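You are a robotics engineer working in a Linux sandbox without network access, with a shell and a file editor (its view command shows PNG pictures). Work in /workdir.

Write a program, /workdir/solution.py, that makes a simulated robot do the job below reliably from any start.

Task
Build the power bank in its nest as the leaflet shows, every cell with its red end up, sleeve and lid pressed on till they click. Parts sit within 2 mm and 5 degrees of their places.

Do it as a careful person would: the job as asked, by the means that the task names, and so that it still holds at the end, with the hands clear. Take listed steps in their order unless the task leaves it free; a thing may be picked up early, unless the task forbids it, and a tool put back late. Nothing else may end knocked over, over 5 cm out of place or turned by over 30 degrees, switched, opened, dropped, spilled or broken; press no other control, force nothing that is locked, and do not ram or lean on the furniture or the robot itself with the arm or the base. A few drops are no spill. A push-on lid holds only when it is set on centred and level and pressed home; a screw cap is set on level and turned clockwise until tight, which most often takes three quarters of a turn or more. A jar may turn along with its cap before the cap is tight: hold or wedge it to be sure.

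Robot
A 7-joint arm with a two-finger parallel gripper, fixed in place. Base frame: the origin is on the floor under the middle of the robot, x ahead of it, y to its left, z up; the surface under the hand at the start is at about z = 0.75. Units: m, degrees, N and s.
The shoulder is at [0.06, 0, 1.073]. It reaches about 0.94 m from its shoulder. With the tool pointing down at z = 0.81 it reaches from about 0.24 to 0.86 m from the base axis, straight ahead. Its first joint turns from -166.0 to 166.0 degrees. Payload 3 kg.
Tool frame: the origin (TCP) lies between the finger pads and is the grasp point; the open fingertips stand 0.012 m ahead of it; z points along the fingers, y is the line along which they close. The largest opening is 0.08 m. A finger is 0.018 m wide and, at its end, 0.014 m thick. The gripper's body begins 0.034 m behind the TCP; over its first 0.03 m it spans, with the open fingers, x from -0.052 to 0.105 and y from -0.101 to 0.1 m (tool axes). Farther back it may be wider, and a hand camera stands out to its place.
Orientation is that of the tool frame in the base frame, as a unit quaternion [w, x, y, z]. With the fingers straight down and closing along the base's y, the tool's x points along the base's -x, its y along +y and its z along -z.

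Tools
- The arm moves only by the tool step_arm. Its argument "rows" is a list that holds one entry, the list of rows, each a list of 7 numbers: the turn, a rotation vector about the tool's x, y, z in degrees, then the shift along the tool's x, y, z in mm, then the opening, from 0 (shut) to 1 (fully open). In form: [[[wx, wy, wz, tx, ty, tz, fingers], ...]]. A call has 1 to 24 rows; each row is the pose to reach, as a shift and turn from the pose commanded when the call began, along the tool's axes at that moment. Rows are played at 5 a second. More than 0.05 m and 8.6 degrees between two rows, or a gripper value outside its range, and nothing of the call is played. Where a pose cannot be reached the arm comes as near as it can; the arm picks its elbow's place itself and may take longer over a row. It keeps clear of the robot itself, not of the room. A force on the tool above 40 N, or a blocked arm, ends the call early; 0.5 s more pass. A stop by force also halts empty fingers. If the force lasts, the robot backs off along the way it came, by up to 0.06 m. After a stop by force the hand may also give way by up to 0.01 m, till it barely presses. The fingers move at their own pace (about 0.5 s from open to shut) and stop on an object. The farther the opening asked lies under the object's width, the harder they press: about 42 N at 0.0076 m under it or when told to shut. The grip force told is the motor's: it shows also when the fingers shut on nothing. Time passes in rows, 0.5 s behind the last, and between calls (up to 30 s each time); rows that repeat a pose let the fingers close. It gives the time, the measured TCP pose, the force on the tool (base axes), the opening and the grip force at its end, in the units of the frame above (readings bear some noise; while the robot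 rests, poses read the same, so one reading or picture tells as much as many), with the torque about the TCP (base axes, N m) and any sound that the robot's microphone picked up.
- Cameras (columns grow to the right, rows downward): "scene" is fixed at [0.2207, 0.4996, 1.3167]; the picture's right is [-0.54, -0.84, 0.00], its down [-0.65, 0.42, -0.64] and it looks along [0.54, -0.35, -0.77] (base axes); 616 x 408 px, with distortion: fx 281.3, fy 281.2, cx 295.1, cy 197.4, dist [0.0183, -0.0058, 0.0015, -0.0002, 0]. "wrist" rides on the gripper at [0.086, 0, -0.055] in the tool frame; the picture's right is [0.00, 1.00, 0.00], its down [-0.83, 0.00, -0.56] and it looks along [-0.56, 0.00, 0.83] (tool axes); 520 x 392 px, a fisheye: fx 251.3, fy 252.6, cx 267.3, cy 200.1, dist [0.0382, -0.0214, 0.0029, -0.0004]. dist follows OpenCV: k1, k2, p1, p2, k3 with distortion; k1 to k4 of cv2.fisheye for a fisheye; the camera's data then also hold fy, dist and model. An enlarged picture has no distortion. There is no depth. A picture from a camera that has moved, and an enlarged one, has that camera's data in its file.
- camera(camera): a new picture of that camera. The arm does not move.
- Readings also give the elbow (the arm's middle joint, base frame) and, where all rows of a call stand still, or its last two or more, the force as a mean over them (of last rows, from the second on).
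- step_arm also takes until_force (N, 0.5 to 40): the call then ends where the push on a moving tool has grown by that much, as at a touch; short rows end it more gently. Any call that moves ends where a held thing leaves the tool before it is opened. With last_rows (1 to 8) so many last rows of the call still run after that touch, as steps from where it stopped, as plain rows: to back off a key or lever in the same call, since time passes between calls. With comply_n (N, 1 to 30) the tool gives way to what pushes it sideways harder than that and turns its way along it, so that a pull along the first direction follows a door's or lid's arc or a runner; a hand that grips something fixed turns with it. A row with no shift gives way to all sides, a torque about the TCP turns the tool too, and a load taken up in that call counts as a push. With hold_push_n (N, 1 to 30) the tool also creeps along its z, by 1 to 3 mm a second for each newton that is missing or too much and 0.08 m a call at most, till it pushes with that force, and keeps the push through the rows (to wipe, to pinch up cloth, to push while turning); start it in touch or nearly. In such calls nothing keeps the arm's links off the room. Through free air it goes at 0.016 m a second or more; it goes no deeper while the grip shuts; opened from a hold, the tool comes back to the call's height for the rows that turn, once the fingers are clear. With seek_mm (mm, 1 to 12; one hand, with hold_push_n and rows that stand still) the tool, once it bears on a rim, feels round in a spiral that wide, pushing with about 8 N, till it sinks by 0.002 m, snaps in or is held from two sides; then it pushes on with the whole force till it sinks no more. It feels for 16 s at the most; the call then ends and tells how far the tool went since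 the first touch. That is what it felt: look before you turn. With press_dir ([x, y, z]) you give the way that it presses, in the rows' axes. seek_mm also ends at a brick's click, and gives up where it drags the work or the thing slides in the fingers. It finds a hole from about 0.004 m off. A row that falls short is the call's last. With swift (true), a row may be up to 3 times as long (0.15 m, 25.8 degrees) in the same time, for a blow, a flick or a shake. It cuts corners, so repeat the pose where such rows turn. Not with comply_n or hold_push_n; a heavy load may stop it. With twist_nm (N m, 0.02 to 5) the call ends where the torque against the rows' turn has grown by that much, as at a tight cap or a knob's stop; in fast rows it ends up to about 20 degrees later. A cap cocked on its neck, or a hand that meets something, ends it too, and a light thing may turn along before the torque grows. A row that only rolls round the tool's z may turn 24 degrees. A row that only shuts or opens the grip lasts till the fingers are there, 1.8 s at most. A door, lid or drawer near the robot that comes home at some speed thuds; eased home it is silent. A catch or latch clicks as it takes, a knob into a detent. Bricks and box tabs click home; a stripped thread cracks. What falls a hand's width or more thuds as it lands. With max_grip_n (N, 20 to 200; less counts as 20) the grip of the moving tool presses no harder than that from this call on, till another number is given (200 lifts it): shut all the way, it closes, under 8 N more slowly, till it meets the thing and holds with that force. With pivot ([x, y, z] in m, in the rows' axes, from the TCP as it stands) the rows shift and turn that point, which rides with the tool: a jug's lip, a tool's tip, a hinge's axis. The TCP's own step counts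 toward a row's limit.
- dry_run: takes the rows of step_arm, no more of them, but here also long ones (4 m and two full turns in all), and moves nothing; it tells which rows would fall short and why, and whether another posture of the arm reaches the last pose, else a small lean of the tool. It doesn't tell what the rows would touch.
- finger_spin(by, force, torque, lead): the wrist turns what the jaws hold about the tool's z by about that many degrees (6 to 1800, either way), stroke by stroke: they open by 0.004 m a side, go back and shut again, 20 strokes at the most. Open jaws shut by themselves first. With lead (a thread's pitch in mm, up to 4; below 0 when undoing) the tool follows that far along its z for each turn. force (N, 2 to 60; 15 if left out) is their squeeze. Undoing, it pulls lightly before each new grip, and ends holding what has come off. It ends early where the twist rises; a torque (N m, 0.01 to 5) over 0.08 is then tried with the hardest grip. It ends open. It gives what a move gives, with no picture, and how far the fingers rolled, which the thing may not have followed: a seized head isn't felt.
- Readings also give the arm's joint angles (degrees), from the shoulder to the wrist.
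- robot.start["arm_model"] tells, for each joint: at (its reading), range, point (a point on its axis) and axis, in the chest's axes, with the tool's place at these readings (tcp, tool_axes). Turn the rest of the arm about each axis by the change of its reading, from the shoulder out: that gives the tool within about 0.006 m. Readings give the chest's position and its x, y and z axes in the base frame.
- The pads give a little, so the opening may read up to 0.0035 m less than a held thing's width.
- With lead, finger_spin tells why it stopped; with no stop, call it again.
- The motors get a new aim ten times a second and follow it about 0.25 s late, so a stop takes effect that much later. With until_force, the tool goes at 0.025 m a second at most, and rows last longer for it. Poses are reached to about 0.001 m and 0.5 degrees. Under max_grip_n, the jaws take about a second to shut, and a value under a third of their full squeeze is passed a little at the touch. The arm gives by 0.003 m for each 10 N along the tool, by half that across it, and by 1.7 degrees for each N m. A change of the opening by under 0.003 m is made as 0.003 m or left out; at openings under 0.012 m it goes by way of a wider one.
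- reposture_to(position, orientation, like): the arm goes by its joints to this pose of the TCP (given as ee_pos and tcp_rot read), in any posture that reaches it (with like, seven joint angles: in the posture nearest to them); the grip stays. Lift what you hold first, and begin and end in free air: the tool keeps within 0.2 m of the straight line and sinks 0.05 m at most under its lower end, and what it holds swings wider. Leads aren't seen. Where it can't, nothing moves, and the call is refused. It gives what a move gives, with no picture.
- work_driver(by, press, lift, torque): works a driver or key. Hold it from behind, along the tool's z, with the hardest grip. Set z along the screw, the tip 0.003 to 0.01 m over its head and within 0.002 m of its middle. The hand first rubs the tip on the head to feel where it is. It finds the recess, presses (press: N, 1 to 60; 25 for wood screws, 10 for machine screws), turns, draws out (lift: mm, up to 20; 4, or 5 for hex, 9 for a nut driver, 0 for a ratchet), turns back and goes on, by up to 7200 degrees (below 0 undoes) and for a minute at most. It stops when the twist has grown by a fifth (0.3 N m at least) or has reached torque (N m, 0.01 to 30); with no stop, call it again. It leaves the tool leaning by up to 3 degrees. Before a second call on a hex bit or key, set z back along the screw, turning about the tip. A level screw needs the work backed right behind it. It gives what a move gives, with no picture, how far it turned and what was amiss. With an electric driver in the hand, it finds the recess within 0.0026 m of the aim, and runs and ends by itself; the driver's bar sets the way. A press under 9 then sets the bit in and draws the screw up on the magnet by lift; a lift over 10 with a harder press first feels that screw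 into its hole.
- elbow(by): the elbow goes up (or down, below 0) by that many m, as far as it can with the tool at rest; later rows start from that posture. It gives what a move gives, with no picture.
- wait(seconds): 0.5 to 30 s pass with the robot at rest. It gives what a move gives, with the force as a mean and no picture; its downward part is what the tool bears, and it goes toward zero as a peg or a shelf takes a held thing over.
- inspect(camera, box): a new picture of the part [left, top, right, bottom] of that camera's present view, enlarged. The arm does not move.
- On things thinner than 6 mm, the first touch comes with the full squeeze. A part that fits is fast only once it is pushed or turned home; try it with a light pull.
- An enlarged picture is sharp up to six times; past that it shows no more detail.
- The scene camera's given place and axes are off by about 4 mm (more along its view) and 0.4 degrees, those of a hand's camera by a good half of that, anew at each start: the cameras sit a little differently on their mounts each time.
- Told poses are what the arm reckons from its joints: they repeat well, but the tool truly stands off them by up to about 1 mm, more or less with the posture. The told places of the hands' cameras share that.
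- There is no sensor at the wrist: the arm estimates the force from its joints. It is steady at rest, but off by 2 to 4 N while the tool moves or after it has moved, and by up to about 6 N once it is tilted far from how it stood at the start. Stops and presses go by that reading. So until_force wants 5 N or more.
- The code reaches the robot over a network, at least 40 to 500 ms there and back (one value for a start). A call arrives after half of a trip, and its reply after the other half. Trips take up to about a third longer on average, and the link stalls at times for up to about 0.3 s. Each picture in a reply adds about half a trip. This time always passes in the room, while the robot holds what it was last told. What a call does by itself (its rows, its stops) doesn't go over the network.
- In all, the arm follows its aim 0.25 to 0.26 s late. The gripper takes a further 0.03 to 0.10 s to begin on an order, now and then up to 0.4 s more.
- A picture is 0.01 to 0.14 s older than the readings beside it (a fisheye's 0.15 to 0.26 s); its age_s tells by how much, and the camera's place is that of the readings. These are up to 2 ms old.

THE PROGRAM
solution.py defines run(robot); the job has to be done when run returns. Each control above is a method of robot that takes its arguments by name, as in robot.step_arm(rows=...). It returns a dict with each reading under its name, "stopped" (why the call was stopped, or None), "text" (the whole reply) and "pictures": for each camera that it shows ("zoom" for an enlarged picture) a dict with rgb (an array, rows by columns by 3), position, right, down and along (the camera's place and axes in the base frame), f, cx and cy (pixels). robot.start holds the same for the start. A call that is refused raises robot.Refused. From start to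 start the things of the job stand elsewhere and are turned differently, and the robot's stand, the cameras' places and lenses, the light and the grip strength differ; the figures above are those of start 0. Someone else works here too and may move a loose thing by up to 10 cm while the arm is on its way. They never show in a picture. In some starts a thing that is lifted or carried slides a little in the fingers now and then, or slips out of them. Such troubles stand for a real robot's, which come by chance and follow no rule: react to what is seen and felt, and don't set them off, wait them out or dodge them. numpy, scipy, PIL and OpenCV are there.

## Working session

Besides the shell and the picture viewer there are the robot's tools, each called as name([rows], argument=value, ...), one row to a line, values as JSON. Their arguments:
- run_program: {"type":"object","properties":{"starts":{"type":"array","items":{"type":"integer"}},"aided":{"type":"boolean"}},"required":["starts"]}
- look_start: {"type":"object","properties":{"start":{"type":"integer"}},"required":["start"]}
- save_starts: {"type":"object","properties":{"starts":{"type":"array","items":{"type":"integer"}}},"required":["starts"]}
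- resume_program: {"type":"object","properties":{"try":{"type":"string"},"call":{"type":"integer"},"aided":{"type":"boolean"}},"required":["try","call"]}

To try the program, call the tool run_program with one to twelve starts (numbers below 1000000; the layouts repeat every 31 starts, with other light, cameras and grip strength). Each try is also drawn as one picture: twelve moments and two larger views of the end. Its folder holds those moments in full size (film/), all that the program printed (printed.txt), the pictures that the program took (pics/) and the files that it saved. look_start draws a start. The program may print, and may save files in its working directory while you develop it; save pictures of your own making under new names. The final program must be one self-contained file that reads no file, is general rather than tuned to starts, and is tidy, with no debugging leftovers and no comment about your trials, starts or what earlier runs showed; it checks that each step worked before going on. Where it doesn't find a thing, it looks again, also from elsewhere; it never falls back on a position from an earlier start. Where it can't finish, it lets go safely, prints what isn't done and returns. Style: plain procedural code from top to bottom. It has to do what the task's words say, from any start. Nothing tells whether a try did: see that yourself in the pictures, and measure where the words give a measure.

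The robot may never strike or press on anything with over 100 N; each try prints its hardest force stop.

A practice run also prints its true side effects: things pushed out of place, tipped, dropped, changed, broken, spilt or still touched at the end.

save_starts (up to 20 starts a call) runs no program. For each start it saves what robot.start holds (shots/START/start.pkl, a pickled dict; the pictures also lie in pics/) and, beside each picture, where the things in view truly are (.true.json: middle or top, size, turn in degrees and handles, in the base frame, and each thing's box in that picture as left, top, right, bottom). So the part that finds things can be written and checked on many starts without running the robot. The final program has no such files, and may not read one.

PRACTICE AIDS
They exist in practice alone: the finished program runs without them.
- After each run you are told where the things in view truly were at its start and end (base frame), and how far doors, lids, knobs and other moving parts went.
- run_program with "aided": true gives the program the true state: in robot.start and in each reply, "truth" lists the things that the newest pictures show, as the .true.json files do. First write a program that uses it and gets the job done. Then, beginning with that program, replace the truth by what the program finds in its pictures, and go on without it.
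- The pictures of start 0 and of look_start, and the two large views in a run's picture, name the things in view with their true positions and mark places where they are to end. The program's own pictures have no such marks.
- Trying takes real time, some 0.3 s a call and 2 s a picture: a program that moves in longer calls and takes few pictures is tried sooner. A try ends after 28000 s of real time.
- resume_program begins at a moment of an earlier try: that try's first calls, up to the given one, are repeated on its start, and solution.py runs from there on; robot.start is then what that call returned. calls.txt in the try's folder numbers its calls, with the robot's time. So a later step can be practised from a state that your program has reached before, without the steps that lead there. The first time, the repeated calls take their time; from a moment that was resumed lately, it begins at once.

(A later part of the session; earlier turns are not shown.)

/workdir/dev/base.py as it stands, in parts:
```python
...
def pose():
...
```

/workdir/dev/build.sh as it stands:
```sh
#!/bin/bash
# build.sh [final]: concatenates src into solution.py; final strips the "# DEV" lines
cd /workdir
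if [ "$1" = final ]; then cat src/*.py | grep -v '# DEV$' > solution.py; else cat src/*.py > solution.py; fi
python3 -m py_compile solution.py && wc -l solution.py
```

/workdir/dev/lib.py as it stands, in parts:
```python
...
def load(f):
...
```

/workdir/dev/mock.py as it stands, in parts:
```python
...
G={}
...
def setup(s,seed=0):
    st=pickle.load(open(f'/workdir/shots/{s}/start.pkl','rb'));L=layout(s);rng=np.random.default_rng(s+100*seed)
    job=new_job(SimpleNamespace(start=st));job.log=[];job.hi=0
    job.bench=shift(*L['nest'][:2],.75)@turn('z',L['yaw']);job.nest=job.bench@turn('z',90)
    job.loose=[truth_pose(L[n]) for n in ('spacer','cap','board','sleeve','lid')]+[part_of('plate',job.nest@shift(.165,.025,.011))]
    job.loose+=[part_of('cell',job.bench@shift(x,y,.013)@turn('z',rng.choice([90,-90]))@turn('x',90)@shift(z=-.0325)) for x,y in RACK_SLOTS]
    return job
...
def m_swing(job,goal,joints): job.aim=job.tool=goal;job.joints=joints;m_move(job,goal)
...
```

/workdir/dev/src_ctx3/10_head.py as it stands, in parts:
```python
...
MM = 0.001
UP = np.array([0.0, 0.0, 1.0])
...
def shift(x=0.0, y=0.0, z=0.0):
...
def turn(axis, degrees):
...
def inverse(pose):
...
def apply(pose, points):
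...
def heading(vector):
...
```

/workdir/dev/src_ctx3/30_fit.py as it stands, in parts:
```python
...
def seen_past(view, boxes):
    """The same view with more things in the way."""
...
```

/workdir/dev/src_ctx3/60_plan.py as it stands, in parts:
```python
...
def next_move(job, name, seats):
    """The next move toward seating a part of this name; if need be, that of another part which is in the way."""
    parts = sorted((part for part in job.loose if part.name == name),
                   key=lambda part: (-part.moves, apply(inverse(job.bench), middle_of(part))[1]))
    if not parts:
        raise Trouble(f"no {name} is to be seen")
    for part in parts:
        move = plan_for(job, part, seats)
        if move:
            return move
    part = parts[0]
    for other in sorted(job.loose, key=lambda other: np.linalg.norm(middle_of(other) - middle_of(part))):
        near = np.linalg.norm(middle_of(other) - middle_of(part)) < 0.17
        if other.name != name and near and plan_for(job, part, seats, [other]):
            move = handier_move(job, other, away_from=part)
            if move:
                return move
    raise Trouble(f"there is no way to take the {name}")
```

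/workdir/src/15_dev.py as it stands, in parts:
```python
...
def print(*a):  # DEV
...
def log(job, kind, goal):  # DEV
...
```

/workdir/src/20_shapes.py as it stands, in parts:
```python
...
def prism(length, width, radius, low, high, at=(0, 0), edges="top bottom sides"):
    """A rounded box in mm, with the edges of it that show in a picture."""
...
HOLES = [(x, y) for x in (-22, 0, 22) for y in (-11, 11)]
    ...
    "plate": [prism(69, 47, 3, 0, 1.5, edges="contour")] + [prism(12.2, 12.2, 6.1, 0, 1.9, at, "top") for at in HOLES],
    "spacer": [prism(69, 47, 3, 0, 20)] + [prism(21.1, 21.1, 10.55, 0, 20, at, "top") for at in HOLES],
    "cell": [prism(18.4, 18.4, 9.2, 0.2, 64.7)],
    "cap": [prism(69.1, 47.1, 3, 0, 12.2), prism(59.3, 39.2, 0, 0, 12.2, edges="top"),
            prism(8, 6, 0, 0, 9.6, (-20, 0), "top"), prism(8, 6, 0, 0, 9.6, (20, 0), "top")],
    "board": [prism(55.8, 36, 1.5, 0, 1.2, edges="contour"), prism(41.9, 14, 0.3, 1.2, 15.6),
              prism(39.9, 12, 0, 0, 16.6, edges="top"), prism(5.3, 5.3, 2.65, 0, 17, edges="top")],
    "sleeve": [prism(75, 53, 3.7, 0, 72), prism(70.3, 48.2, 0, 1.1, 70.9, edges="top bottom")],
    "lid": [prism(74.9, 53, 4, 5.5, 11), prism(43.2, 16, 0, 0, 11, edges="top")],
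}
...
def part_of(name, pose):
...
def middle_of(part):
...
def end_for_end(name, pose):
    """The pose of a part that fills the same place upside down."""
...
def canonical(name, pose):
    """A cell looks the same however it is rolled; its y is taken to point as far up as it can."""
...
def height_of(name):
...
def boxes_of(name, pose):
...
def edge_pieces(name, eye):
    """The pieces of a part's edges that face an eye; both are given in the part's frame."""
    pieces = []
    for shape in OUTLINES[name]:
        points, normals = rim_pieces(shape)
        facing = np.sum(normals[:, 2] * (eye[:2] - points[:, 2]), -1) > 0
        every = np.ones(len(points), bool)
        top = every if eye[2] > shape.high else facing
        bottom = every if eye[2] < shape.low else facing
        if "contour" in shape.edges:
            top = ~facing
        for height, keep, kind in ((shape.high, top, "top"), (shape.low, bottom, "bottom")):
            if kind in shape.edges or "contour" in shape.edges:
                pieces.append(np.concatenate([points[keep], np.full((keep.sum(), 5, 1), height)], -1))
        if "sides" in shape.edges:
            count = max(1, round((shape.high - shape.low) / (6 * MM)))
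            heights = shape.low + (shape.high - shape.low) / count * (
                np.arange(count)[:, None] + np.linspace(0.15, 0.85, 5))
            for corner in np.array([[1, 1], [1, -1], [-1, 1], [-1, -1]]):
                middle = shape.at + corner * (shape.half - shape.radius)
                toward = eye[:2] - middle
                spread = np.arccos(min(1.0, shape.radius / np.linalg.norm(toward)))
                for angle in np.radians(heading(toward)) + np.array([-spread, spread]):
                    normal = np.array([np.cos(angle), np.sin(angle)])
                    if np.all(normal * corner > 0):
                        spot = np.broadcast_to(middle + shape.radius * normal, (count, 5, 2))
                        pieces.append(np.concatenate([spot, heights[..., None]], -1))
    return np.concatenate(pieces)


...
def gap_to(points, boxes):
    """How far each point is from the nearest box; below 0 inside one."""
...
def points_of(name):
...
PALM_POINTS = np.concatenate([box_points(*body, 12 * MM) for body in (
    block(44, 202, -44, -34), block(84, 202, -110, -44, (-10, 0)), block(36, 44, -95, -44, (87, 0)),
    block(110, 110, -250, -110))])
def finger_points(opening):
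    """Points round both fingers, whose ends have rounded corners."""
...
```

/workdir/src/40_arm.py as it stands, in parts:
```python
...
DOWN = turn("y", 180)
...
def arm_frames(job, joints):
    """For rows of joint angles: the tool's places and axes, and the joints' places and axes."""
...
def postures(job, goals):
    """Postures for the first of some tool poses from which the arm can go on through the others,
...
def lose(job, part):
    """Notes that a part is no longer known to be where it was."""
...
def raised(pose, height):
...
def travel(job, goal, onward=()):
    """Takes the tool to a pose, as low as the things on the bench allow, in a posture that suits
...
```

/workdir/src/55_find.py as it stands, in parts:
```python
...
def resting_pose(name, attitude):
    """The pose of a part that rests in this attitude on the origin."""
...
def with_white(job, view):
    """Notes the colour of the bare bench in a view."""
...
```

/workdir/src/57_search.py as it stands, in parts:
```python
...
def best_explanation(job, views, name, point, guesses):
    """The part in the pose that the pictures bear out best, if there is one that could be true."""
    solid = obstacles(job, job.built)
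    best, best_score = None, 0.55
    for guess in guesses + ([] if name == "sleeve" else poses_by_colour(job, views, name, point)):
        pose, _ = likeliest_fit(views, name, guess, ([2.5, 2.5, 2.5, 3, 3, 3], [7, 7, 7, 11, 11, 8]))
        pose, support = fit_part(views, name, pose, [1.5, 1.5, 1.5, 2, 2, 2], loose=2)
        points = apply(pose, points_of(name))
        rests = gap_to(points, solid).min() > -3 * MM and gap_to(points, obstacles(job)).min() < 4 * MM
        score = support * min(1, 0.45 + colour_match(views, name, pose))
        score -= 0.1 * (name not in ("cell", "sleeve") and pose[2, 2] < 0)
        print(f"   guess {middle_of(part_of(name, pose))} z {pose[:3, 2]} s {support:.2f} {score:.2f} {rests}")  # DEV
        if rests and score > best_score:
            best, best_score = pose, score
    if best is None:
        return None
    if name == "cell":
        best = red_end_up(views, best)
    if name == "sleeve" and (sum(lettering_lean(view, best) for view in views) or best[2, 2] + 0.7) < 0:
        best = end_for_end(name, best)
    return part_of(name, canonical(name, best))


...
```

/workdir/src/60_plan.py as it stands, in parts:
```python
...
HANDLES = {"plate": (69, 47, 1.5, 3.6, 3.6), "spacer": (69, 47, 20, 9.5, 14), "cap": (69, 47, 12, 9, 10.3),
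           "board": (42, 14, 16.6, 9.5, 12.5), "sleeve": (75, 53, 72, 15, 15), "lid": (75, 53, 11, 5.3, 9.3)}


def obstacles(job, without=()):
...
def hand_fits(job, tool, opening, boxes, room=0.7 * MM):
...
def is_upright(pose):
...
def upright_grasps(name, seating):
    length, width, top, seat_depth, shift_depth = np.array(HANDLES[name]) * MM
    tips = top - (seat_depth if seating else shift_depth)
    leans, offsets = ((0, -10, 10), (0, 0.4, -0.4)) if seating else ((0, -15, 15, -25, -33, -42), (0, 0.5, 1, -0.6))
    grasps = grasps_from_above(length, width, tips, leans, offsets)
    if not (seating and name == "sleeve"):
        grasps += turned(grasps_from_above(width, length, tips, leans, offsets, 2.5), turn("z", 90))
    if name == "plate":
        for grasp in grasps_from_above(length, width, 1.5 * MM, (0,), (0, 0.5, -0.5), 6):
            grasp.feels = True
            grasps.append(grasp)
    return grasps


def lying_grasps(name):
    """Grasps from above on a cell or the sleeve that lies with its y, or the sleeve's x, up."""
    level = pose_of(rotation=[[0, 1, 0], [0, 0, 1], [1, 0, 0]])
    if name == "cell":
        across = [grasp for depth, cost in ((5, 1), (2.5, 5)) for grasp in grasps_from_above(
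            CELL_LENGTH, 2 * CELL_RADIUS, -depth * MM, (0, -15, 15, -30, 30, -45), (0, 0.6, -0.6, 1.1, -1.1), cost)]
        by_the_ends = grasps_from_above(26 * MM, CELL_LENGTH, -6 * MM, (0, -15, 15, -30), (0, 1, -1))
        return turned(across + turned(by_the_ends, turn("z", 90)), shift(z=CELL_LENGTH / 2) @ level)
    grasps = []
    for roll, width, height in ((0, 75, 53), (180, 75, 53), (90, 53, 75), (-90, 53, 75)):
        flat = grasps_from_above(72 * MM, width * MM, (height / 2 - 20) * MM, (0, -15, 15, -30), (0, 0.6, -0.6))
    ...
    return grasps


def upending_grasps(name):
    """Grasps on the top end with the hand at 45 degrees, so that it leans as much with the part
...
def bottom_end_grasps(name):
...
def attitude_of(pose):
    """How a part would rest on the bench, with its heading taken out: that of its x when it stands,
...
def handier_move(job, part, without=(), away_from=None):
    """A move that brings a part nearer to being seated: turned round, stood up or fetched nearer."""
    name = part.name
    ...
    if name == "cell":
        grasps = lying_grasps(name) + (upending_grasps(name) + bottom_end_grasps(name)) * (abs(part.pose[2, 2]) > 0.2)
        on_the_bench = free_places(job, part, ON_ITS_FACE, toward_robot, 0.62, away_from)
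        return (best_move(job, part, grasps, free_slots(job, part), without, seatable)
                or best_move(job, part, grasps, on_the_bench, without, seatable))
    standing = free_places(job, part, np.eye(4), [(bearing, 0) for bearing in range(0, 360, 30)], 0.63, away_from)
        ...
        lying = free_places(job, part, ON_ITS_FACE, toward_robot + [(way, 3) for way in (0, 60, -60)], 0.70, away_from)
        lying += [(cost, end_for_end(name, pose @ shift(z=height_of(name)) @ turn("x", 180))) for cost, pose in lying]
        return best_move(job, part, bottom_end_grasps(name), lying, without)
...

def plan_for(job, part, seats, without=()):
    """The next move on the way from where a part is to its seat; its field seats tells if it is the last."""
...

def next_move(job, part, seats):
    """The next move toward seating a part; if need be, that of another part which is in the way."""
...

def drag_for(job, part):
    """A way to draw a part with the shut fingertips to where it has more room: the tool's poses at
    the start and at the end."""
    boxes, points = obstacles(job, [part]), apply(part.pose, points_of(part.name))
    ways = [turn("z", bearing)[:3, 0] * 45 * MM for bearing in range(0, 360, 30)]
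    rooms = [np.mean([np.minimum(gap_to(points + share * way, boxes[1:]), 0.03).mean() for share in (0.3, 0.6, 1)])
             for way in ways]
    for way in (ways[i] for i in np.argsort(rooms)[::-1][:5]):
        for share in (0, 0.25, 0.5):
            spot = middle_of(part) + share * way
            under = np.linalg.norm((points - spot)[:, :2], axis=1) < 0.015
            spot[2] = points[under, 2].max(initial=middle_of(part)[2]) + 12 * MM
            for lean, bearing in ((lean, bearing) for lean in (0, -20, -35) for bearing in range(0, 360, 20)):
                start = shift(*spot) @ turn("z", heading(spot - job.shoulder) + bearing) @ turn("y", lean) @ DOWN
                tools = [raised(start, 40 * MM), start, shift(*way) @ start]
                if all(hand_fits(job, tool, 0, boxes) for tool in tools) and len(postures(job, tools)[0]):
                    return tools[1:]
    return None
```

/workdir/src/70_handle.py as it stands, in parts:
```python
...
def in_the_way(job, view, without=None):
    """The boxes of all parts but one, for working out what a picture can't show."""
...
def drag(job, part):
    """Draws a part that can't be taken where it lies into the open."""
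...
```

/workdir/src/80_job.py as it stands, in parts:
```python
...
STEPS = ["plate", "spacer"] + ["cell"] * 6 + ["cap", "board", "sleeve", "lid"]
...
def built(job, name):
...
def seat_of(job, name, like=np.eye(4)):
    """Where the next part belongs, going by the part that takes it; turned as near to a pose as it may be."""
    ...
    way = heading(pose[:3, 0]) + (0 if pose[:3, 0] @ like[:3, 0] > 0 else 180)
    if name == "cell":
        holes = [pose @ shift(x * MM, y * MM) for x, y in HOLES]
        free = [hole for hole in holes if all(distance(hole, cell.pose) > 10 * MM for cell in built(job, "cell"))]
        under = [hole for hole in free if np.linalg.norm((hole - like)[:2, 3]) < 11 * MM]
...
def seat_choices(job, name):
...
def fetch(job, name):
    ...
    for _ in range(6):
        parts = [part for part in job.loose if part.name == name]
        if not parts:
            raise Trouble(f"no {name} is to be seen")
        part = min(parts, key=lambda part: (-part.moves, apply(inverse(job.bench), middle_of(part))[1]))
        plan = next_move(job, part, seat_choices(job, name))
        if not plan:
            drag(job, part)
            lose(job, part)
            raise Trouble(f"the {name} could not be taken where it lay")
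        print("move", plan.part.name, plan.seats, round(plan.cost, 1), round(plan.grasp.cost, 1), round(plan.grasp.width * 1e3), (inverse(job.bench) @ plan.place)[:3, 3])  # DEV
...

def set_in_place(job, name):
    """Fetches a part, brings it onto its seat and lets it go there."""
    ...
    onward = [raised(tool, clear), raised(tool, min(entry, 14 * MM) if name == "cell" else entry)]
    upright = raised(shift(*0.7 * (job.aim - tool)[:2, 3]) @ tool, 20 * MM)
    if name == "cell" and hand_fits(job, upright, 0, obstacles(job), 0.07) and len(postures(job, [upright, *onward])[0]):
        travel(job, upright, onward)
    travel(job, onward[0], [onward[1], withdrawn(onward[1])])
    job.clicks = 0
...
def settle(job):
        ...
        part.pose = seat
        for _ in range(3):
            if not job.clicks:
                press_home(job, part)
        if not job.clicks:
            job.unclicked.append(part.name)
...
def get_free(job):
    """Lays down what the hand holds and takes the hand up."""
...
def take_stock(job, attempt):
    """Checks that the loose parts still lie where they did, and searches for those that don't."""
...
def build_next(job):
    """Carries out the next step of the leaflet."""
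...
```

```bash
cd /workdir && cat > dev/ed.py <<'EOF'
def sub(f,a,b,count=1):
    f='/workdir/src/'+f;s=open(f).read();assert a in s,(f,a[:60]);open(f,'w').write(s.replace(a,b,count))
def cut(f,start,end,new):
    f='/workdir/src/'+f;s=open(f).read();i=s.index(start);j=s.index(end,i) if end else len(s);open(f,'w').write(s[:i]+new+s[j:])
EOF
cd dev && python3 - <<'EOF'
from ed import *
f='60_plan.py'
sub(f,'''        grasps = lying_grasps(name) + (upending_grasps(name) + bottom_end_grasps(name)) * (abs(part.pose[2, 2]) > 0.2)
''','''        grasps = lying_grasps(name)
        if abs(part.pose[2, 2]) > 0.2:
            grasps += upending_grasps(name) + bottom_end_grasps(name)
''')
sub(f,'''        lying += [(cost, end_for_end(name, pose @ shift(z=height_of(name)) @ turn("x", 180))) for cost, pose in lying]''',
'''        lying += [(cost, pose @ turn("z", 180)) for cost, pose in lying]''')
cut(f,'def next_move(job, part, seats):','def drag_for','''def next_move(job, parts, seats):
    """The next move toward seating one of some like parts, the first if it can be;
    if need be, that of another part which is in the way."""
    for part in parts:
        stands = part.name == "cell" and abs(part.pose[2, 2]) > 0.8
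        for _ in range(12 if stands else 1):
            move = plan_for(job, part, seats)
            if move:
                return move
            part.pose = part.pose @ turn("z", 30 * stands)
        if np.linalg.norm((middle_of(part) - job.nest[:3, 3])[:2]) < 0.08:
            return None
    part = parts[0]
    for other in sorted(job.loose, key=lambda other: np.linalg.norm(middle_of(other) - middle_of(part))):
        near = np.linalg.norm(middle_of(other) - middle_of(part)) < 0.17
        if other.name != part.name and near and plan_for(job, part, seats, [other]):
            move = handier_move(job, other, away_from=part)
            if move:
                return move
    return None


''')
f='80_job.py'
sub(f,'''        parts = [part for part in job.loose if part.name == name]
''','''        parts = sorted((part for part in job.loose if part.name == name),
                       key=lambda part: (-part.moves, apply(inverse(job.bench), middle_of(part))[1]))
''')
sub(f,'''        part = min(parts, key=lambda part: (-part.moves, apply(inverse(job.bench), middle_of(part))[1]))
        plan = next_move(job, part, seat_choices(job, name))
        if not plan:
            drag(job, part)
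            lose(job, part)
''','''        plan = next_move(job, parts, seat_choices(job, name))
        if not plan:
            drag(job, parts[0])
            lose(job, parts[0])
''')
EOF
./build.sh; (python3 mock.py 1 7 > m1.txt 2>&1 & python3 mock.py 5 28 > m2.txt 2>&1; wait; cat m1.txt m2.txt)
```

```text
2027 solution.py
1 61s boa~4 pla>12^4 spa>0^3 cel cel>0^12 cel cel>11^9 cel cel>12^19 cel cel>11^19 cel cel>11^19 cel~1 cel>11^19 cap>0^9 boa>0^9 sle~2 sle sle>0^12 lid>1^11
7 60s pla>12^4 spa>0^3 cel cel>0^12 cel cel>1^9 cel cel>12^15 cel cel>12^15 cel cel>12^19 cel>12^15 cap>0^9 boa~4>0^9 sle sle sle>0^11 lid>1^11
5 61s cap~8 lid~4 pla>12^4 spa>0^3 cel cel>0^12 cel cel>12^9 cel cel>12^19 cel cel>12^19 cel cel>12^19 cel>12^19 cap>0^9 boa>0^9 sle sle>0^11 lid>1^12
28 47s pla>12^4 spa~4 spa>0^3 cel cel>0^12 cel cel>12^9 cel cel>6^15 cel cel>12^15 cel cel>6^9 cel>12^12 cap>0^9 boa>0^9 sle>0^12 lid>1^11
```

```bash
cd /workdir/dev && cat > t13.py <<'EOF'
import mock,sys
from mock import *
np.set_printoptions(precision=2,suppress=True,linewidth=200)
def sw(job,goal,joints):
    if job.held and job.held.name=='cell':
        q=np.linspace(job.joints,joints,7);tcp,R,_,_=arm_frames(job,q)
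        b=apply(inverse(job.bench),tcp)
        print(len(job.built),job.joints.round().astype(int),joints.round().astype(int),'x',(b[::2,0]*100).round(),'y',(b[::2,1]*100).round(),'z',(b[:,2]*100).round(),'lean',np.degrees(np.arccos(-R[:,2,2])).round())
    m_swing(job,goal,joints)
G['swing']=sw
job=setup(int(sys.argv[1]))
for n in STEPS[:6]: build_next(job)
EOF
python3 t13.py 1
```

```text
2 [ 62  37 -30 113  29  38 103] [ 33  30   0 117   0  33 -57] x [-14. -15. -15. -16.] y [4. 3. 3. 4.] z [7. 6. 6. 6. 6. 6. 7.] lean [nan  1.  2.  2.  2.  1. nan]
2 [  36   16    0  131 -103   25  -48] [  11   60    0   54   38   91 -128] x [-19.  -3.  -1.   1.] y [ 4. -5. -9. -3.] z [14. 15. 15. 13. 11. 11. 14.] lean [45. 46. 39. 28. 17. 24. 45.]
3 [ 35  37   0 109   0  34 -55] [ 36  35   0 112   0  33 -54] x [-14. -15. -15. -16.] y [7. 7. 7. 7.] z [5. 5. 5. 5. 5. 5. 5.] lean [nan nan nan nan nan nan nan]
3 [  40   31    0  122 -110   29  -37] [  11   52    0   66   38   88 -129] x [-19.  -5.  -4.  -1.] y [ 7. -3. -8. -3.] z [ 5.  7.  8.  8.  8. 10. 15.] lean [45. 47. 42. 31. 21. 25. 45.]
4 [ 37  39   0 104   0  37 -53] [ 38  38   0 107   0  35 -52] x [-14. -15. -15. -16.] y [11. 11. 11. 11.] z [5. 5. 5. 5. 5. 5. 5.] lean [nan nan nan nan nan nan nan]
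4 [ 42  12   0 126 -81  29 -67] [  12   57    0   50   39   96 -122] x [-19.  -5.  -1.   1.] y [11.  2. -3. -0.] z [21. 22. 21. 19. 17. 18. 21.] lean [45. 41. 32. 19. 12. 25. 45.]
5 [ 40  42   0  98   0  39 -50] [ 41  41   0 102   0  38 -49] x [-14. -15. -15. -16.] y [14. 14. 14. 14.] z [5. 5. 5. 5. 5. 5. 5.] lean [nan nan nan nan nan nan nan]
5 [ 45  16   0 122 -77  31 -69] [  13   50    0   63   39   91 -125] x [-19.  -7.  -4.  -1.] y [14.  4. -2. -0.] z [21. 21. 20. 18. 17. 18. 21.] lean [45. 40. 30. 17. 12. 26. 45.]/workdir/dev/t13.py:8: RuntimeWarning: invalid value encountered in arccos
  print(len(job.built),job.joints.round().astype(int),joints.round().astype(int),'x',(b[::2,0]*100).round(),'y',(b[::2,1]*100).round(),'z',(b[:,2]*100).round(),'lean',np.degrees(np.arccos(-R[:,2,2])).round())
```

```bash
cd /workdir/dev && python3 - <<'EOF'
from ed import *
sub('80_job.py','''    if name == "cell" and hand_fits(job, upright, 0, obstacles(job), 0.07) and len(postures(job, [upright, *onward])[0]):
''','''    if name == "cell" and hand_fits(job, upright, 0, obstacles(job), 0.04) and len(postures(job, [upright, *onward])[0]):
''')
sub('80_job.py','''@ tool, 20 * MM)''','''@ tool, 30 * MM)''')
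EOF
sed -i 's/np.degrees(np.arccos(-R\[:,2,2\])).round()/np.degrees(np.arccos(np.clip(-R[:,2,2],-1,1))).round()/; s/if job.held and job.held.name==.cell.:/if job.held and job.held.name=="cell" and job.held.width<.03:/' t13.py; (python3 t13.py 1 > m1.txt & python3 t13.py 28 >m2.txt; wait; cat m1.txt m2.txt)
```

```text
2 [  36   16    0  131 -103   25  -48] [  11   60    0   54   38   91 -128] x [-19.  -3.  -1.   1.] y [ 4. -5. -9. -3.] z [14. 15. 15. 13. 11. 11. 14.] lean [45. 46. 39. 28. 17. 24. 45.]
3 [  40   31    0  122 -110   29  -37] [  11   52    0   66   38   88 -129] x [-19.  -5.  -4.  -1.] y [ 7. -3. -8. -3.] z [ 5.  7.  8.  8.  8. 10. 15.] lean [45. 47. 42. 31. 21. 25. 45.]
4 [ 42  12   0 126 -81  29 -67] [  12   57    0   50   39   96 -122] x [-19.  -5.  -1.   1.] y [11.  2. -3. -0.] z [21. 22. 21. 19. 17. 18. 21.] lean [45. 41. 32. 19. 12. 25. 45.]
5 [ 45  16   0 122 -77  31 -69] [  13   50    0   63   39   91 -125] x [-19.  -7.  -4.  -1.] y [14.  4. -2. -0.] z [21. 21. 20. 18. 17. 18. 21.] lean [45. 40. 30. 17. 12. 26. 45.]
2 [  31   20    0  133 -120   25  -34] [  23   23    0  127   95   31 -134] x [-19. -17. -17. -13.] y [4. 1. 1. 2.] z [ 9.  9.  9.  9.  9. 10. 11.] lean [45. 36. 22.  6. 11. 29. 45.]
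2 [  23   23    0  127   95   31 -134] [  13   37    0  103   75   38 -119] x [-13.  -8.  -3.   1.] y [ 2.  1. -1. -3.] z [11. 11. 11. 11. 11. 11. 11.] lean [45. 45. 46. 46. 46. 45. 45.]
3 [  34   19    0  131 -111   25  -41] [  21   25    0  122   75   43 -132] x [-19. -16. -17. -14.] y [7. 2. 1. 4.] z [11. 11. 10.  9.  9.  9. 11.] lean [45. 37. 25. 10.  9. 27. 45.]
3 [  21   25    0  122   76   43 -132] [   9   33    0  101   59   55 -120] x [-14.  -9.  -5.  -1.] y [ 4.  3.  0. -3.] z [11. 12. 12. 13. 14. 15. 15.] lean [45. 46. 46. 46. 46. 46. 45.]
4 [  38   27    0  125 -111   28  -38] [  29   25    0  122   98   28 -131] x [-19. -18. -17. -13.] y [11.  8.  8.  7.] z [ 7.  7.  7.  8.  8.  9. 11.] lean [45. 34. 19.  4. 14. 31. 45.]
4 [  29   25    0  122   98   28 -131] [  15   32    0  104   71   38 -112] x [-13.  -8.  -3.   1.] y [ 7.  6.  3. -1.] z [11. 12. 12. 13. 14. 15. 15.] lean [45. 46. 46. 46. 46. 46. 45.]
5 [  41   27    0  123 -102   28  -45] [  27   28    0  118   78   40 -129] x [-19. -17. -17. -14.] y [14.  9.  8. 10.] z [ 9.  9.  8.  8.  8.  9. 11.] lean [45. 35. 22.  7. 11. 28. 45.]
5 [  27   28    0  118   78   40 -129] [  11   34    0  100   59   54 -119] x [-14.  -9.  -5.  -1.] y [10.  7.  4. -1.] z [11. 12. 12. 13. 14. 15. 15.] lean [45. 46. 46. 46. 46. 46. 45.]
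```

```bash
cd /workdir/dev && cat > t14.py <<'EOF'
import mock,sys
from mock import *
np.set_printoptions(precision=3,suppress=True,linewidth=200)
hf=G['hand_fits']
def h(job,tool,o,boxes,room=.0007):
    r=hf(job,tool,o,boxes,room)
    if room==.04: print(r,(inverse(job.bench)@tool)[:3,3],gap_to(apply(tool,finger_points(0)),boxes).min(),gap_to(apply(tool,PALM_POINTS),boxes).min(),postures(job,[tool])[0][:2].round())
    return r
G['hand_fits']=h
job=setup(int(sys.argv[1]))
for n in STEPS[:4]: build_next(job)
print([(p.name,apply(inverse(job.bench),middle_of(p))) for p in job.loose])
EOF
python3 t14.py 1
```

```text
False [-0.129  0.02   0.107] 0.06565622262373816 0.011766486347620715 [[  19.   37.    0.  100.   45.   70. -137.]
 [  32.   38.  -15.   99.   53.   75. -141.]]
False [-0.135  0.044  0.107] 0.08106561502532819 0.01604051601222091 [[  21.   37.    0.  100.   46.   69. -136.]
 [   9.   38.   15.  101.   37.   64. -132.]]
[('cap', array([-0.001, -0.162,  0.005])), ('sleeve', array([-0.116, -0.084,  0.026])), ('lid', array([-0.057, -0.261,  0.008])), ('cell', array([-0.14 ,  0.108,  0.013])), ('cell', array([-0.14 ,  0.142,  0.013])), ('cell', array([-0.14 ,  0.176,  0.013])), ('cell', array([-0.14 ,  0.21 ,  0.013])), ('board', array([ 0.06 , -0.28 ,  0.001]))]
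```

```bash
cd /workdir/dev && python3 - <<'EOF'
from ed import *
f='80_job.py'
cut(f,'''    upright = raised(shift(''','''    travel(job, onward[0], [onward[1]''','''    if name == "cell":
        turn_upright(job, tool, onward)
''')
sub(f,'''def set_in_place(job, name):''','''def turn_upright(job, tool, onward):
    """Turns the held cell upright early on its way to the nest, where it can be done low over the bench."""
    for height in (0.03, 0.05, 0.07):
        early = shift(*0.7 * (job.aim - tool)[:2, 3], height) @ tool
        if hand_fits(job, early, 0, obstacles(job), 15 * MM) and len(postures(job, [early, *onward])[0]):
            travel(job, early, onward)
            return


def set_in_place(job, name):''')
EOF
(python3 mock.py 1 7 10 > m1.txt 2>&1 & python3 mock.py 5 25 30 > m2.txt 2>&1; wait; cat m1.txt m2.txt)
```

```text
1 62s boa~4 pla>12^4 spa>0^3 cel cel>0^15 cel cel>11^15 cel cel>12^15 cel cel>11^9 cel cel>11^9 cel~1 cel>11^12 cap>0^9 boa>0^9 sle~2 sle sle>0^12 lid>1^11
7 55s pla>12^4 spa>0^3 cel cel>0^12 cel cel>1^9 cel cel>12^9 cel cel>12^9 cel cel>12^9 cel>12^9 cap>0^9 boa~4>0^9 sle sle sle>0^11 lid>1^11
10 62s pla>12^4 spa~7 spa>0^3 cel cel>0^15 cel cel>6^9 cel cel>12^15 cel~2 cel>12^9 cel cel>12^12 cel>11^12 cap~7 cap>0^9 boa~1>0^9 sle sle>0^12 lid>1^11
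5 63s cap~8 lid~4 pla>12^4 spa>0^3 cel cel>0^12 cel cel>12^12 cel cel>12^12 cel cel>12^9 cel cel>12^12 cel>12^9 cap>0^9 boa>0^9 sle sle>0^11 lid>1^12
25 57s pla>12^4 spa~6 spa>0^3 cel cel>0^4 cel cel>12^9 cel cel>12^9 cel cel>12^9 cel cel>12^9 cel cel>12^15 cap~4>0^9 1view boa>0^9 sle sle sle>0^11 lid>1^11
30 66s pla>12^4 spa~4 spa>0^7 cel cel>0^12 cel cel>11^9 cel cel>12^9 cel cel>11^9 cel cel>11^9 cel~1 cel>11^12 cap>0^9 boa~2>0^9 sle sle sle>0^12 lid>1^11
```

```bash
cd /workdir/dev && cat > t15.py <<'EOF'
# best_explanation on the overview views of the tilted lid
from lib import *
import time
run='/workdir/runs/010_start65'
vs=[load(f'{run}/v{n}.pkl') for n in (110,111,112)];st=vs[0][1]
job=SimpleNamespace(**vars(st));job.loose=[]
views=[with_white(job,seen_past(v,in_the_way(job,v)+boxes_of('nest',job.nest))) for v,_ in vs]
t=[t for t in st.truth if 'lid' in t['name']][0];print(t)
t0=time.time();p=best_explanation(job,views,'lid',np.array(t['centre'])+[.02,-.01,.01],[]);print(time.time()-t0,middle_of(p),p.pose[:3,2],heading(p.pose[:3,0]))
EOF
python3 t15.py
```

```text
{'name': 'power bank lid', 'centre': [0.664, 0.259, 0.762], 'size': [0.075, 0.053, 0.011], 'yaw': -90.0, 'tilt': 10, 'foot_top_z': [0.749, 0.774]}
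   guess [0.664 0.256 0.759] z [-0.062 -0.196  0.979] s 0.67 0.67 False
   guess [0.664 0.256 0.761] z [ 0.015  0.201 -0.979] s 0.72 0.62 True
   guess [0.664 0.256 0.758] z [-0.106 -0.188  0.977] s 0.68 0.68 False
   guess [0.664 0.256 0.761] z [ 0.015  0.202 -0.979] s 0.72 0.62 True
   guess [0.664 0.256 0.761] z [ 0.014  0.197 -0.98 ] s 0.72 0.62 True
   guess [0.664 0.256 0.759] z [-0.018 -0.206  0.978] s 0.70 0.70 False
2.263735771179199 [0.664 0.256 0.761] [ 0.014  0.197 -0.98 ] 89.55176012079751
```

```bash
cd /workdir/dev && python3 - <<'EOF'
from ed import *
f='20_shapes.py'
sub(f,'''    "lid": [prism(74.9, 53, 4, 5.5, 11), prism(43.2, 16, 0, 0, 11, edges="top")],''','''    "lid": [prism(74.9, 53, 4, 5.5, 11), prism(43.2, 16, 0, 0, 11, edges="top under"),
            prism(69, 47, 3, 0, 5.5, edges="under")],''')
sub(f,'''prism(8, 6, 0, 0, 9.6, (20, 0), "top")],''','''prism(8, 6, 0, 0, 9.6, (20, 0), "top")]
           + [prism(21.1, 21.1, 10.55, 0, 8, at, "under") for at in HOLES],''')
sub(f,'''"spacer": [prism(69, 47, 3, 0, 20)] + [prism(21.1, 21.1, 10.55, 0, 20, at, "top") for at in HOLES],''','''"spacer": ([prism(69, 47, 3, 0, 20)] + [prism(21.1, 21.1, 10.55, 0, 20, at, "top") for at in HOLES]
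               + [prism(19, 19, 9.5, 0, 20, at, "under") for at in HOLES]),''')
sub(f,'''        if "sides" in shape.edges:
''','''        if "under" in shape.edges and eye[2] < shape.low:
            pieces.append(np.concatenate([points, np.full((len(points), 5, 1), shape.low)], -1))
        if "sides" in shape.edges:
''')
sub('57_search.py','> -3 * MM and','> -4 * MM and')
EOF
cat > t16.py <<'EOF'
# planner on awkward poses, and search with canned views
import mock,sys,time
from mock import *
np.set_printoptions(precision=3,suppress=True,linewidth=200)
def scene(s,n):
    job=setup(s)
    for name in STEPS[:n]:
        job.built.append(part_of(name,seat_of(job,name)));job.loose.remove(next(p for p in job.loose if p.name==name))
    return job
def case(s,n,label,pose):
    job=scene(s,n);name=STEPS[n];part=next(p for p in job.loose if p.name==name);part.pose=canonical(name,job.bench@pose);part.moves=int(name=='cell');t=time.time()
    try: build_next(job)
    except Trouble as e: job.log.append(f'FAIL {e}')
    print(s,label,f'{time.time()-t:.0f}s',' '.join(job.log),flush=True)
dr=G['drag']
def m_drag(job,part): job.log.append('DRAG' if drag_for(job,part) else 'NODRAG');dr(job,part)
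G['drag']=m_drag
for s in map(int,sys.argv[1:]):
    case(s,0,'plate on bench',shift(-.03,.1,0)@turn('z',80))
    case(s,0,'plate on frame',shift(0,.07,.006)@turn('x',-9)@turn('z',90))
    case(s,4,'cell standing',shift(-.08,.09,0))
    case(s,4,'cell standing head',shift(-.08,.09,.065)@turn('y',180))
    case(s,4,'cell at nest',shift(-.03,.07,.0092)@turn('y',90))
    case(s,4,'cell far side',shift(.058,-.03,.0092)@turn('x',-90))
    case(s,4,'cell leaning',shift(-.0,.075,.009)@turn('x',62))
    case(s,4,'cell on spacer',shift(-.035,.012,.0401)@turn('y',90))
    case(s,4,'cell on cells',shift(-.17,.16,.0315)@turn('z',30)@turn('y',90))
    case(s,11,'lid at nest',shift(0,-.078,.006)@turn('x',10)@turn('z',90))
    case(s,11,'lid at nest far',shift(.06,0,.006)@turn('y',12)@turn('z',70))
    case(s,10,'sleeve on head',shift(-.05,-.12,.072)@turn('y',180))
    case(s,10,'sleeve on side',shift(-.05,-.12,.0375)@turn('y',90))
EOF
(python3 t16.py 1 > m1.txt 2>&1 & python3 t16.py 28 > m2.txt 2>&1; wait; cat m1.txt m2.txt)
```

```text
1 plate on bench 10s boa~4 pla~6>13^3
1 plate on frame 9s boa~4 pla>12^3
1 cell standing 3s cel>12^9
1 cell standing head 8s cel~9 SHORT cel>12^15
1 cell at nest 7s cel cel>12^15
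1 cell far side 26s NODRAG FAIL the cell could not be taken where it lay
1 cell leaning 6s cel~1 cel>12^15
1 cell on spacer 7s cel cel>12^15
1 cell on cells 6s cel cel>12^15
1 lid at nest 2s lid~1>0^11
1 lid at nest far 21s NODRAG FAIL the lid could not be taken where it lay
1 sleeve on head 9s sle sle sle>0^11
1 sleeve on side 9s sle sle sle>0^12
28 plate on bench 3s pla~6>13^3
28 plate on frame 3s pla>12^3
28 cell standing 3s cel>6^9
28 cell standing head 5s cel cel>6^9
28 cell at nest 6s cel cel>6^9
28 cell far side 24s NODRAG FAIL the cell could not be taken where it lay
28 cell leaning 6s cel~1 cel>6^9
28 cell on spacer 6s cel cel>6^9
28 cell on cells 6s cel cel>6^9
28 lid at nest 1s lid~1>1^11
28 lid at nest far 22s NODRAG FAIL the lid could not be taken where it lay
28 sleeve on head 12s sle sle sle sle>0^12
28 sleeve on side 10s sle sle sle>0^12
```

```bash
cd /workdir/dev && python3 - <<'EOF'
from ed import *
f='60_plan.py'
cut(f,'def drag_for(job, part):',None,'''def drag_for(job, part):
    """A way to draw a part with the shut fingertips to where it has more room: the tool's poses at
    the start and at the end."""
    boxes, points, middle = obstacles(job, [part]), apply(part.pose, points_of(part.name)), middle_of(part)

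    def room(way):
        low = [np.minimum(gap_to(points + share * way, boxes[1:]), 0.02).mean() for share in (0.2, 0.5, 1)]
        return np.mean(low) + 0.2 * min(gap_to((middle + way + 0.06 * UP)[None], boxes[1:])[0], 0.12)

    ways = sorted((turn("z", bearing)[:3, 0] * 0.06 for bearing in range(0, 360, 30)), key=room)[:-6:-1]
    spots = [middle] + [0.3 * middle + 0.7 * points[(points @ way).argmax()] for way in ways]
    for lean in (0, 20, -20, 40, -40):
        for spot in spots:
            under = np.linalg.norm((points - spot)[:, :2], axis=1) < 0.012
            spot = shift(*spot[:2], points[under, 2].max(initial=middle[2]) + 12 * MM)
            for bearing in heading(middle - job.shoulder) + np.arange(0, 360, 20):
                start = spot @ turn("z", bearing) @ turn("y", lean) @ DOWN
                if not all(hand_fits(job, raised(start, height), 0, boxes) for height in (-3 * MM, 0.04)):
                    continue
                for way in ways:
                    tools = [raised(start, 0.04), start, shift(*way / 2) @ start, shift(*way) @ start]
                    if all(hand_fits(job, tool, 0, boxes) for tool in tools[2:]) and len(postures(job, tools)[0]):
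                        return start, tools[-1]
    return None


''')
sub(f,'(0, -15, 15, -30, 30, -45), (0, 0.6, -0.6, 1.1, -1.1), cost)]','LEANS, (0, 0.6, -0.6, 1.1, -1.1), cost)]')
sub(f,'-6 * MM, (0, -15, 15, -30), (0, 1, -1))','-6 * MM, LEANS, (0, 1, -1))')
sub(f,'((0, -15, 15, -25, -33, -42), (0, 0.5, 1, -0.6))','(LEANS, (0, 0.5, 1, -0.6, -1))')
sub(f,'''"lid": (75, 53, 11, 5.3, 9.3)}
''','''"lid": (75, 53, 11, 5.3, 9.3)}
LEANS = (0, -15, 15, -25, 28, -33, -42)
''')
EOF
sed -i "s/^    case(s,0,'plate on bench'/    if 0: case(s,0,'plate on bench'/; s/^    case(s,0,'plate on frame'/    if 0: case(s,0,'plate on frame'/; s/^    case(s,10,/    if 0: case(s,10,/; s/^    case(s,4,'cell \(stand\|on\|lean\|at\)/    if 0: case(s,4,'cell \1/" t16.py
python3 - <<'EOF'
s=open('t16.py').read()
s=s.replace('''    try: build_next(job)
    except Trouble as e: job.log.append(f'FAIL {e}')''','''    for _ in range(3):
        try: build_next(job);break
        except Trouble as e:
            job.log.append(f'T({e})'[:24]);job.loose.append(part);part.pose=canonical(name,job.bench@flat(name,inverse(job.bench)@part.pose));job.log.append(str(apply(inverse(job.bench),middle_of(part))));get_free(job)''')
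s=s.replace('def case(','''def flat(name,pose):
    m=middle_of(part_of(name,pose));a=turn('z',heading(pose[:3,0] if is_upright(pose) else pose[:3,2]))@attitude_of(pose)
    return shift(*m[:2])@resting_pose(name,a)
def case(''')
s+='''    case(s,5,'cell far radial',shift(.04,0,.021)@turn('z',20)@turn('y',100))
    case(s,5,'cell far diag',shift(.06,-.02,.0092)@turn('z',50)@turn('y',90))
    case(s,9,'board far',shift(.062,0.01,.003)@turn('y',10)@turn('z',60))
'''
open('t16.py','w').write(s)
EOF
(python3 t16.py 1 > m1.txt 2>&1 & python3 t16.py 28 > m2.txt 2>&1; wait; cat m1.txt m2.txt)
```

```text
Traceback (most recent call last):
  File "/workdir/dev/t16.py", line 29, in <module>
    case(s,4,'cell far side',shift(.058,-.03,.0092)@turn('x',-90))
    ~~~~^^^^^^^^^^^^^^^^^^^^^^^^^^^^^^^^^^^^^^^^^^^^^^^^^^^^^^^^^^
  File "/workdir/dev/t16.py", line 16, in case
    try: build_next(job);break
         ~~~~~~~~~~^^^^^
  File "/workdir/src/80_job.py", line 191, in build_next
    set_in_place(job, STEPS[count])
    ~~~~~~~~~~~~^^^^^^^^^^^^^^^^^^^
  File "/workdir/src/80_job.py", line 81, in set_in_place
    seat = mouth = fetch(job, name)
                   ~~~~~^^^^^^^^^^^
  File "/workdir/src/80_job.py", line 59, in fetch
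    drag(job, parts[0])
    ~~~~^^^^^^^^^^^^^^^
  File "/workdir/dev/t16.py", line 21, in m_drag
    def m_drag(job,part): job.log.append('DRAG' if drag_for(job,part) else 'NODRAG');dr(job,part)
                                                                                     ~~^^^^^^^^^^
  File "/workdir/src/70_handle.py", line 114, in drag
    set_fingers(job, 0)
    ~~~~~~~~~~~^^^^^^^^
  File "/workdir/dev/mock.py", line 31, in m_fingers
    def m_fingers(job,o): job.fingers=o;job.opening=o if o>0 else job.want
                                                                  ^^^^^^^^
AttributeError: 'types.SimpleNamespace' object has no attribute 'want'
Traceback (most recent call last):
  File "/workdir/dev/t16.py", line 29, in <module>
    case(s,4,'cell far side',shift(.058,-.03,.0092)@turn('x',-90))
    ~~~~^^^^^^^^^^^^^^^^^^^^^^^^^^^^^^^^^^^^^^^^^^^^^^^^^^^^^^^^^^
  File "/workdir/dev/t16.py", line 16, in case
    try: build_next(job);break
         ~~~~~~~~~~^^^^^
  File "/workdir/src/80_job.py", line 191, in build_next
    set_in_place(job, STEPS[count])
    ~~~~~~~~~~~~^^^^^^^^^^^^^^^^^^^
  File "/workdir/src/80_job.py", line 81, in set_in_place
    seat = mouth = fetch(job, name)
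                   ~~~~~^^^^^^^^^^^
  File "/workdir/src/80_job.py", line 59, in fetch
    drag(job, parts[0])
    ~~~~^^^^^^^^^^^^^^^
  File "/workdir/dev/t16.py", line 21, in m_drag
    def m_drag(job,part): job.log.append('DRAG' if drag_for(job,part) else 'NODRAG');dr(job,part)
                                                                                     ~~^^^^^^^^^^
  File "/workdir/src/70_handle.py", line 114, in drag
    set_fingers(job, 0)
    ~~~~~~~~~~~^^^^^^^^
  File "/workdir/dev/mock.py", line 31, in m_fingers
    def m_fingers(job,o): job.fingers=o;job.opening=o if o>0 else job.want
                                                                  ^^^^^^^^
AttributeError: 'types.SimpleNamespace' object has no attribute 'want'
```

```bash
cd /workdir/dev && sed -i 's/job.log=\[\];job.hi=0/job.log=[];job.hi=0;job.want=0/' mock.py && (python3 t16.py 1 > m1.txt 2>&1 & python3 t16.py 28 > m2.txt 2>&1; wait; tail -n 8 m1.txt m2.txt | cut -c1-220)
```

```text
==> m1.txt <==
1 cell far side 11s DRAG T(the cell could not be  [ 0.088 -0.049  0.009] cel cel>12^15
1 lid at nest 1s lid~1>0^11
1 lid at nest far 42s NODRAG T(the lid could not be t [0.062 0.    0.008] NODRAG T(the lid could not be t [0.062 0.    0.008] NODRAG T(the lid could not be t [0.062 0.    0.008]
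1 cell far radial 7s cel~4 cel>11^15
1 cell far diag 5s cel~1 cel>11^15
1 board far 56s NODRAG T(the board could not be [0.062 0.01  0.001] NODRAG T(the board could not be [0.062 0.01  0.001] NODRAG T(the board could not be [0.062 0.01  0.001]

==> m2.txt <==
28 cell far side 8s DRAG T(the cell could not be  [0.058 0.062 0.009] cel cel>6^9
28 lid at nest 1s lid~1>1^11
28 lid at nest far 4s DRAG T(the lid could not be t [ 0.092 -0.052  0.008] SHORT lid~2>1^11
28 cell far radial 52s NODRAG T(the cell could not be  [0.07  0.011 0.009] NODRAG T(the cell could not be  [0.07  0.011 0.009] NODRAG T(the cell could not be  [0.07  0.011 0.009]
28 cell far diag 7s cel~3 cel>12^12
28 board far 39s NODRAG T(the board could not be [0.062 0.01  0.001] NODRAG T(the board could not be [0.062 0.01  0.001] NODRAG T(the board could not be [0.062 0.01  0.001]
```

```bash
cd /workdir/dev && cat > t17.py <<'EOF'
import sys
a=sys.argv;sys.argv=a[:1]
from t16 import *
s=int(a[1]);job=scene(s,9);part=next(p for p in job.loose if p.name=='board');part.pose=job.bench@shift(.062,0.01,.003)@turn('y',10)@turn('z',60)
print('nest r',np.linalg.norm((job.nest[:3,3]-job.shoulder)[:2]),[(p.name,apply(inverse(job.bench),middle_of(p))) for p in job.loose])
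boxes=obstacles(job,[part]);top=apply(part.pose,[0,0,.0166])
for dx in (0,.015):
  for lean in (0,20,-20,40,-40):
    out=''
    for b in range(0,360,20):
        st=shift(*top+[0,0,.012]+job.bench[:3,0]*dx)@turn('z',heading(job.bench[:3,0])+b)@turn('y',lean)@DOWN
        g=[gap_to(apply(st,PALM_POINTS),[bx]).min() for bx in boxes];i=int(np.argmin(g))
        out+=('L' if i==4 else 'S' if i>6 else str(i)) if min(g)<.006 else ('+' if len(postures(job,[st])[0]) else '.')
    print(dx,lean,out)
EOF
python3 t17.py 28; python3 t17.py 1
```

```text
nest r 0.6959748630518203 [('board', array([0.062, 0.01 , 0.004])), ('sleeve', array([ 0.07 , -0.099,  0.036])), ('lid', array([-0.164, -0.122,  0.008]))]
0 0 SSSSSSSSSSSSSSSSSS
0 20 SSSSSSSSSSSSSSSSSS
0 -20 SSSSSSSSSSSSSSSSSS
0 40 SS..SSSSSSSSSSSSSS
0 -40 SSSSSSSSSS000SSSSS
0.015 0 SSSSSSSSSSSSSSSSSS
0.015 20 SS.SSSSSSSSSSSSSSS
0.015 -20 SSSSSSSSSSS.SSSSSS
0.015 40 S...SSSSSSSSSSSSSS
0.015 -40 SSSSSSSSSSL00SSSSS
nest r 0.7143178564196755 [('board', array([0.062, 0.01 , 0.004])), ('sleeve', array([-0.116, -0.084,  0.026])), ('lid', array([-0.057, -0.261,  0.008]))]
0 0 SSSSSSSSSSSSSSSSSS
0 20 ..SSSSSSSSSSSSSSS.
0 -20 SSSSSSSS...SSSSSSS
0 40 ....SSSSSSSSSSSS..
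0 -40 SSSSSSS000000SSSSS
0.015 0 SSSSSSSSSSSSSSSSSS
0.015 20 ...SSSSSSSSSSSSSS.
0.015 -20 SSSSSSSS....SSSSSS
0.015 40 ....SSSSSSSSSSSS..
0.015 -40 SSSSSS00LLL00SSSSS
```

```bash
cd /workdir/dev && python3 - <<'EOF'
from ed import *
sub('60_plan.py','''< 0.08:
            return None
    part = parts[0]''','''< 0.08:
            break
    part = parts[0]''')
EOF
cat > t18.py <<'EOF'
# runs take_stock with canned pictures, to shake out slips of the pen
from lib import *
import itertools
run='/workdir/runs/010_start65'
job=SimpleNamespace(**pickle.load(open(run+'/c1288.7.pkl','rb')));job.last_seen={};job.reply={'clock':0}
vs=itertools.cycle((110,111,112))
def look(job,p=None): job.count+=1;return load(f'{run}/v{next(vs)}.pkl')[0]
def go_if_able(job,t): return True
def set_fingers(*a): pass
def keep_study(*a): pass
job.loose=[];job.last_seen['lid']=part_of('lid',job.bench@shift(0,-.07,.1)@turn('z',90))
take_stock(job,0);print(job.loose)
job.built=job.built[:-1];job.loose=[];job.last_seen={};take_stock(job,1);print([(p.name,middle_of(p)) for p in job.loose],job.unsettled is not None)
EOF
python3 t18.py 2>&1 | cut -c1-200 | tail -n 40
```

```text
Traceback (most recent call last):
  File "/workdir/dev/t18.py", line 12, in <module>
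    take_stock(job,0);print(job.loose)
    ~~~~~~~~~~^^^^^^^
  File "/workdir/src/80_job.py", line 150, in take_stock
    views = overview(job, attempt)
  File "/workdir/src/55_find.py", line 220, in overview
    set_fingers(job, FULL_OPENING)
    ~~~~~~~~~~~^^^^^^^^^^^^^^^^^^^
  File "/workdir/src/40_arm.py", line 130, in set_fingers
    move(job, job.aim, rest=2)
    ~~~~^^^^^^^^^^^^^^^^^^^^^^
  File "/workdir/src/40_arm.py", line 105, in move
    take_reading(job, job.robot.step_arm(rows=[np.array(rows).tolist()], **options))
                      ^^^^^^^^^
AttributeError: 'types.SimpleNamespace' object has no attribute 'robot'
```

```bash
cd /workdir/dev && sed -i 's/^job.loose=\[\];job.last_seen\[/import lib\nfor k in ("look","go_if_able","set_fingers","keep_study"): setattr(lib,k,globals()[k])\n&/' t18.py && python3 t18.py 2>&1 | cut -c1-200 | tail -n 40
```

```text
   guess [0.664 0.256 0.758] z [-0.107 -0.191  0.976] s 0.66 0.66 False
   guess [0.664 0.256 0.758] z [-0.106 -0.192  0.976] s 0.65 0.65 False
   guess [0.664 0.258 0.757] z [ 0.222  0.064 -0.973] s 0.54 0.44 False
found lid [0.665 0.334 0.841] [ 0.006 -0.012  1.   ]
errors  lid 224/43
[namespace(name='lid', pose=array([[-0.003, -1.   ,  0.006,  0.665],
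       [ 1.   , -0.003, -0.012,  0.334],
       [ 0.012,  0.006,  1.   ,  0.833],
       [ 0.   ,  0.   ,  0.   ,  1.   ]]), moves=0)]
leads sleeve [([0.487, 0.137, 0.777], np.float64(0.25)), ([0.487, 0.135, 0.777], np.float64(0.29)), ([0.708, 0.525, 0.777], np.float64(0.29)), ([0.707, 0.526, 0.777], np.float64(0.32)), ([0.471, 0.527
   guess [0.668 0.334 0.8  ] z [-0.042 -0.026  0.999] s 0.51 0.23 True
   guess [0.86  0.392 0.786] z [ 0.058 -0.086  0.995] s 0.36 0.36 False
   guess [0.86  0.392 0.787] z [ 0.993  0.115 -0.012] s 0.33 0.33 False
   guess [0.469 0.525 0.781] z [0.046 0.997 0.057] s 0.26 0.26 True
   guess [0.465 0.531 0.775] z [-0.985 -0.     0.171] s 0.43 0.43 False
   guess [0.499 0.508 0.79 ] z [ 0.003  1.    -0.031] s 0.36 0.36 True
   guess [0.499 0.508 0.79 ] z [ 0.003  1.    -0.031] s 0.36 0.36 True
leads lid [([0.664, 0.256, 0.758], np.float64(0.66)), ([0.604, 0.775, 0.758], np.float64(0.7)), ([0.709, 0.776, 0.758], np.float64(0.49))]
   guess [0.601 0.771 0.761] z [-0.034 -0.011  0.999] s 0.63 0.63 False
   guess [0.591 0.669 0.786] z [-0.215 -0.545  0.81 ] s 0.38 0.38 False
   guess [0.592 0.67  0.786] z [ 0.177  0.482 -0.858] s 0.39 0.29 False
   guess [0.644 0.681 0.776] z [ 0.205  0.456 -0.866] s 0.45 0.35 False
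   guess [0.638 0.678 0.778] z [-0.184 -0.442  0.878] s 0.46 0.46 False
   guess [0.655 0.679 0.777] z [-0.146 -0.523  0.84 ] s 0.42 0.42 False
   guess [0.658 0.683 0.775] z [ 0.152  0.452 -0.879] s 0.44 0.34 False
   guess [0.664 0.256 0.759] z [-0.012 -0.197  0.98 ] s 0.69 0.69 False
   guess [0.664 0.256 0.759] z [-0.01  -0.19   0.982] s 0.68 0.68 False
   guess [0.664 0.256 0.76 ] z [ 0.027  0.187 -0.982] s 0.53 0.43 True
   guess [0.664 0.258 0.757] z [ 0.216  0.058 -0.975] s 0.55 0.45 True
   guess [0.664 0.256 0.758] z [-0.083 -0.191  0.978] s 0.65 0.65 False
   guess [0.664 0.256 0.759] z [-0.016 -0.238  0.971] s 0.71 0.71 False
   guess [0.664 0.256 0.76 ] z [ 0.034  0.187 -0.982] s 0.53 0.43 True
   guess [0.71  0.783 0.755] z [-0.017  0.118  0.993] s 0.61 0.61 False
   guess [0.66  0.685 0.771] z [-0.163 -0.54   0.826] s 0.46 0.46 True
   guess [0.662 0.691 0.769] z [ 0.174  0.425 -0.888] s 0.42 0.32 True
   guess [0.636 0.687 0.771] z [ 0.042 -0.486  0.873] s 0.46 0.46 True
   guess [0.639 0.692 0.768] z [ 0.154  0.434 -0.887] s 0.44 0.34 True
   guess [0.671 0.671 0.783] z [-0.181 -0.533  0.827] s 0.41 0.41 False
   guess [0.671 0.677 0.779] z [ 0.144  0.457 -0.878] s 0.41 0.31 False
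[] True
```

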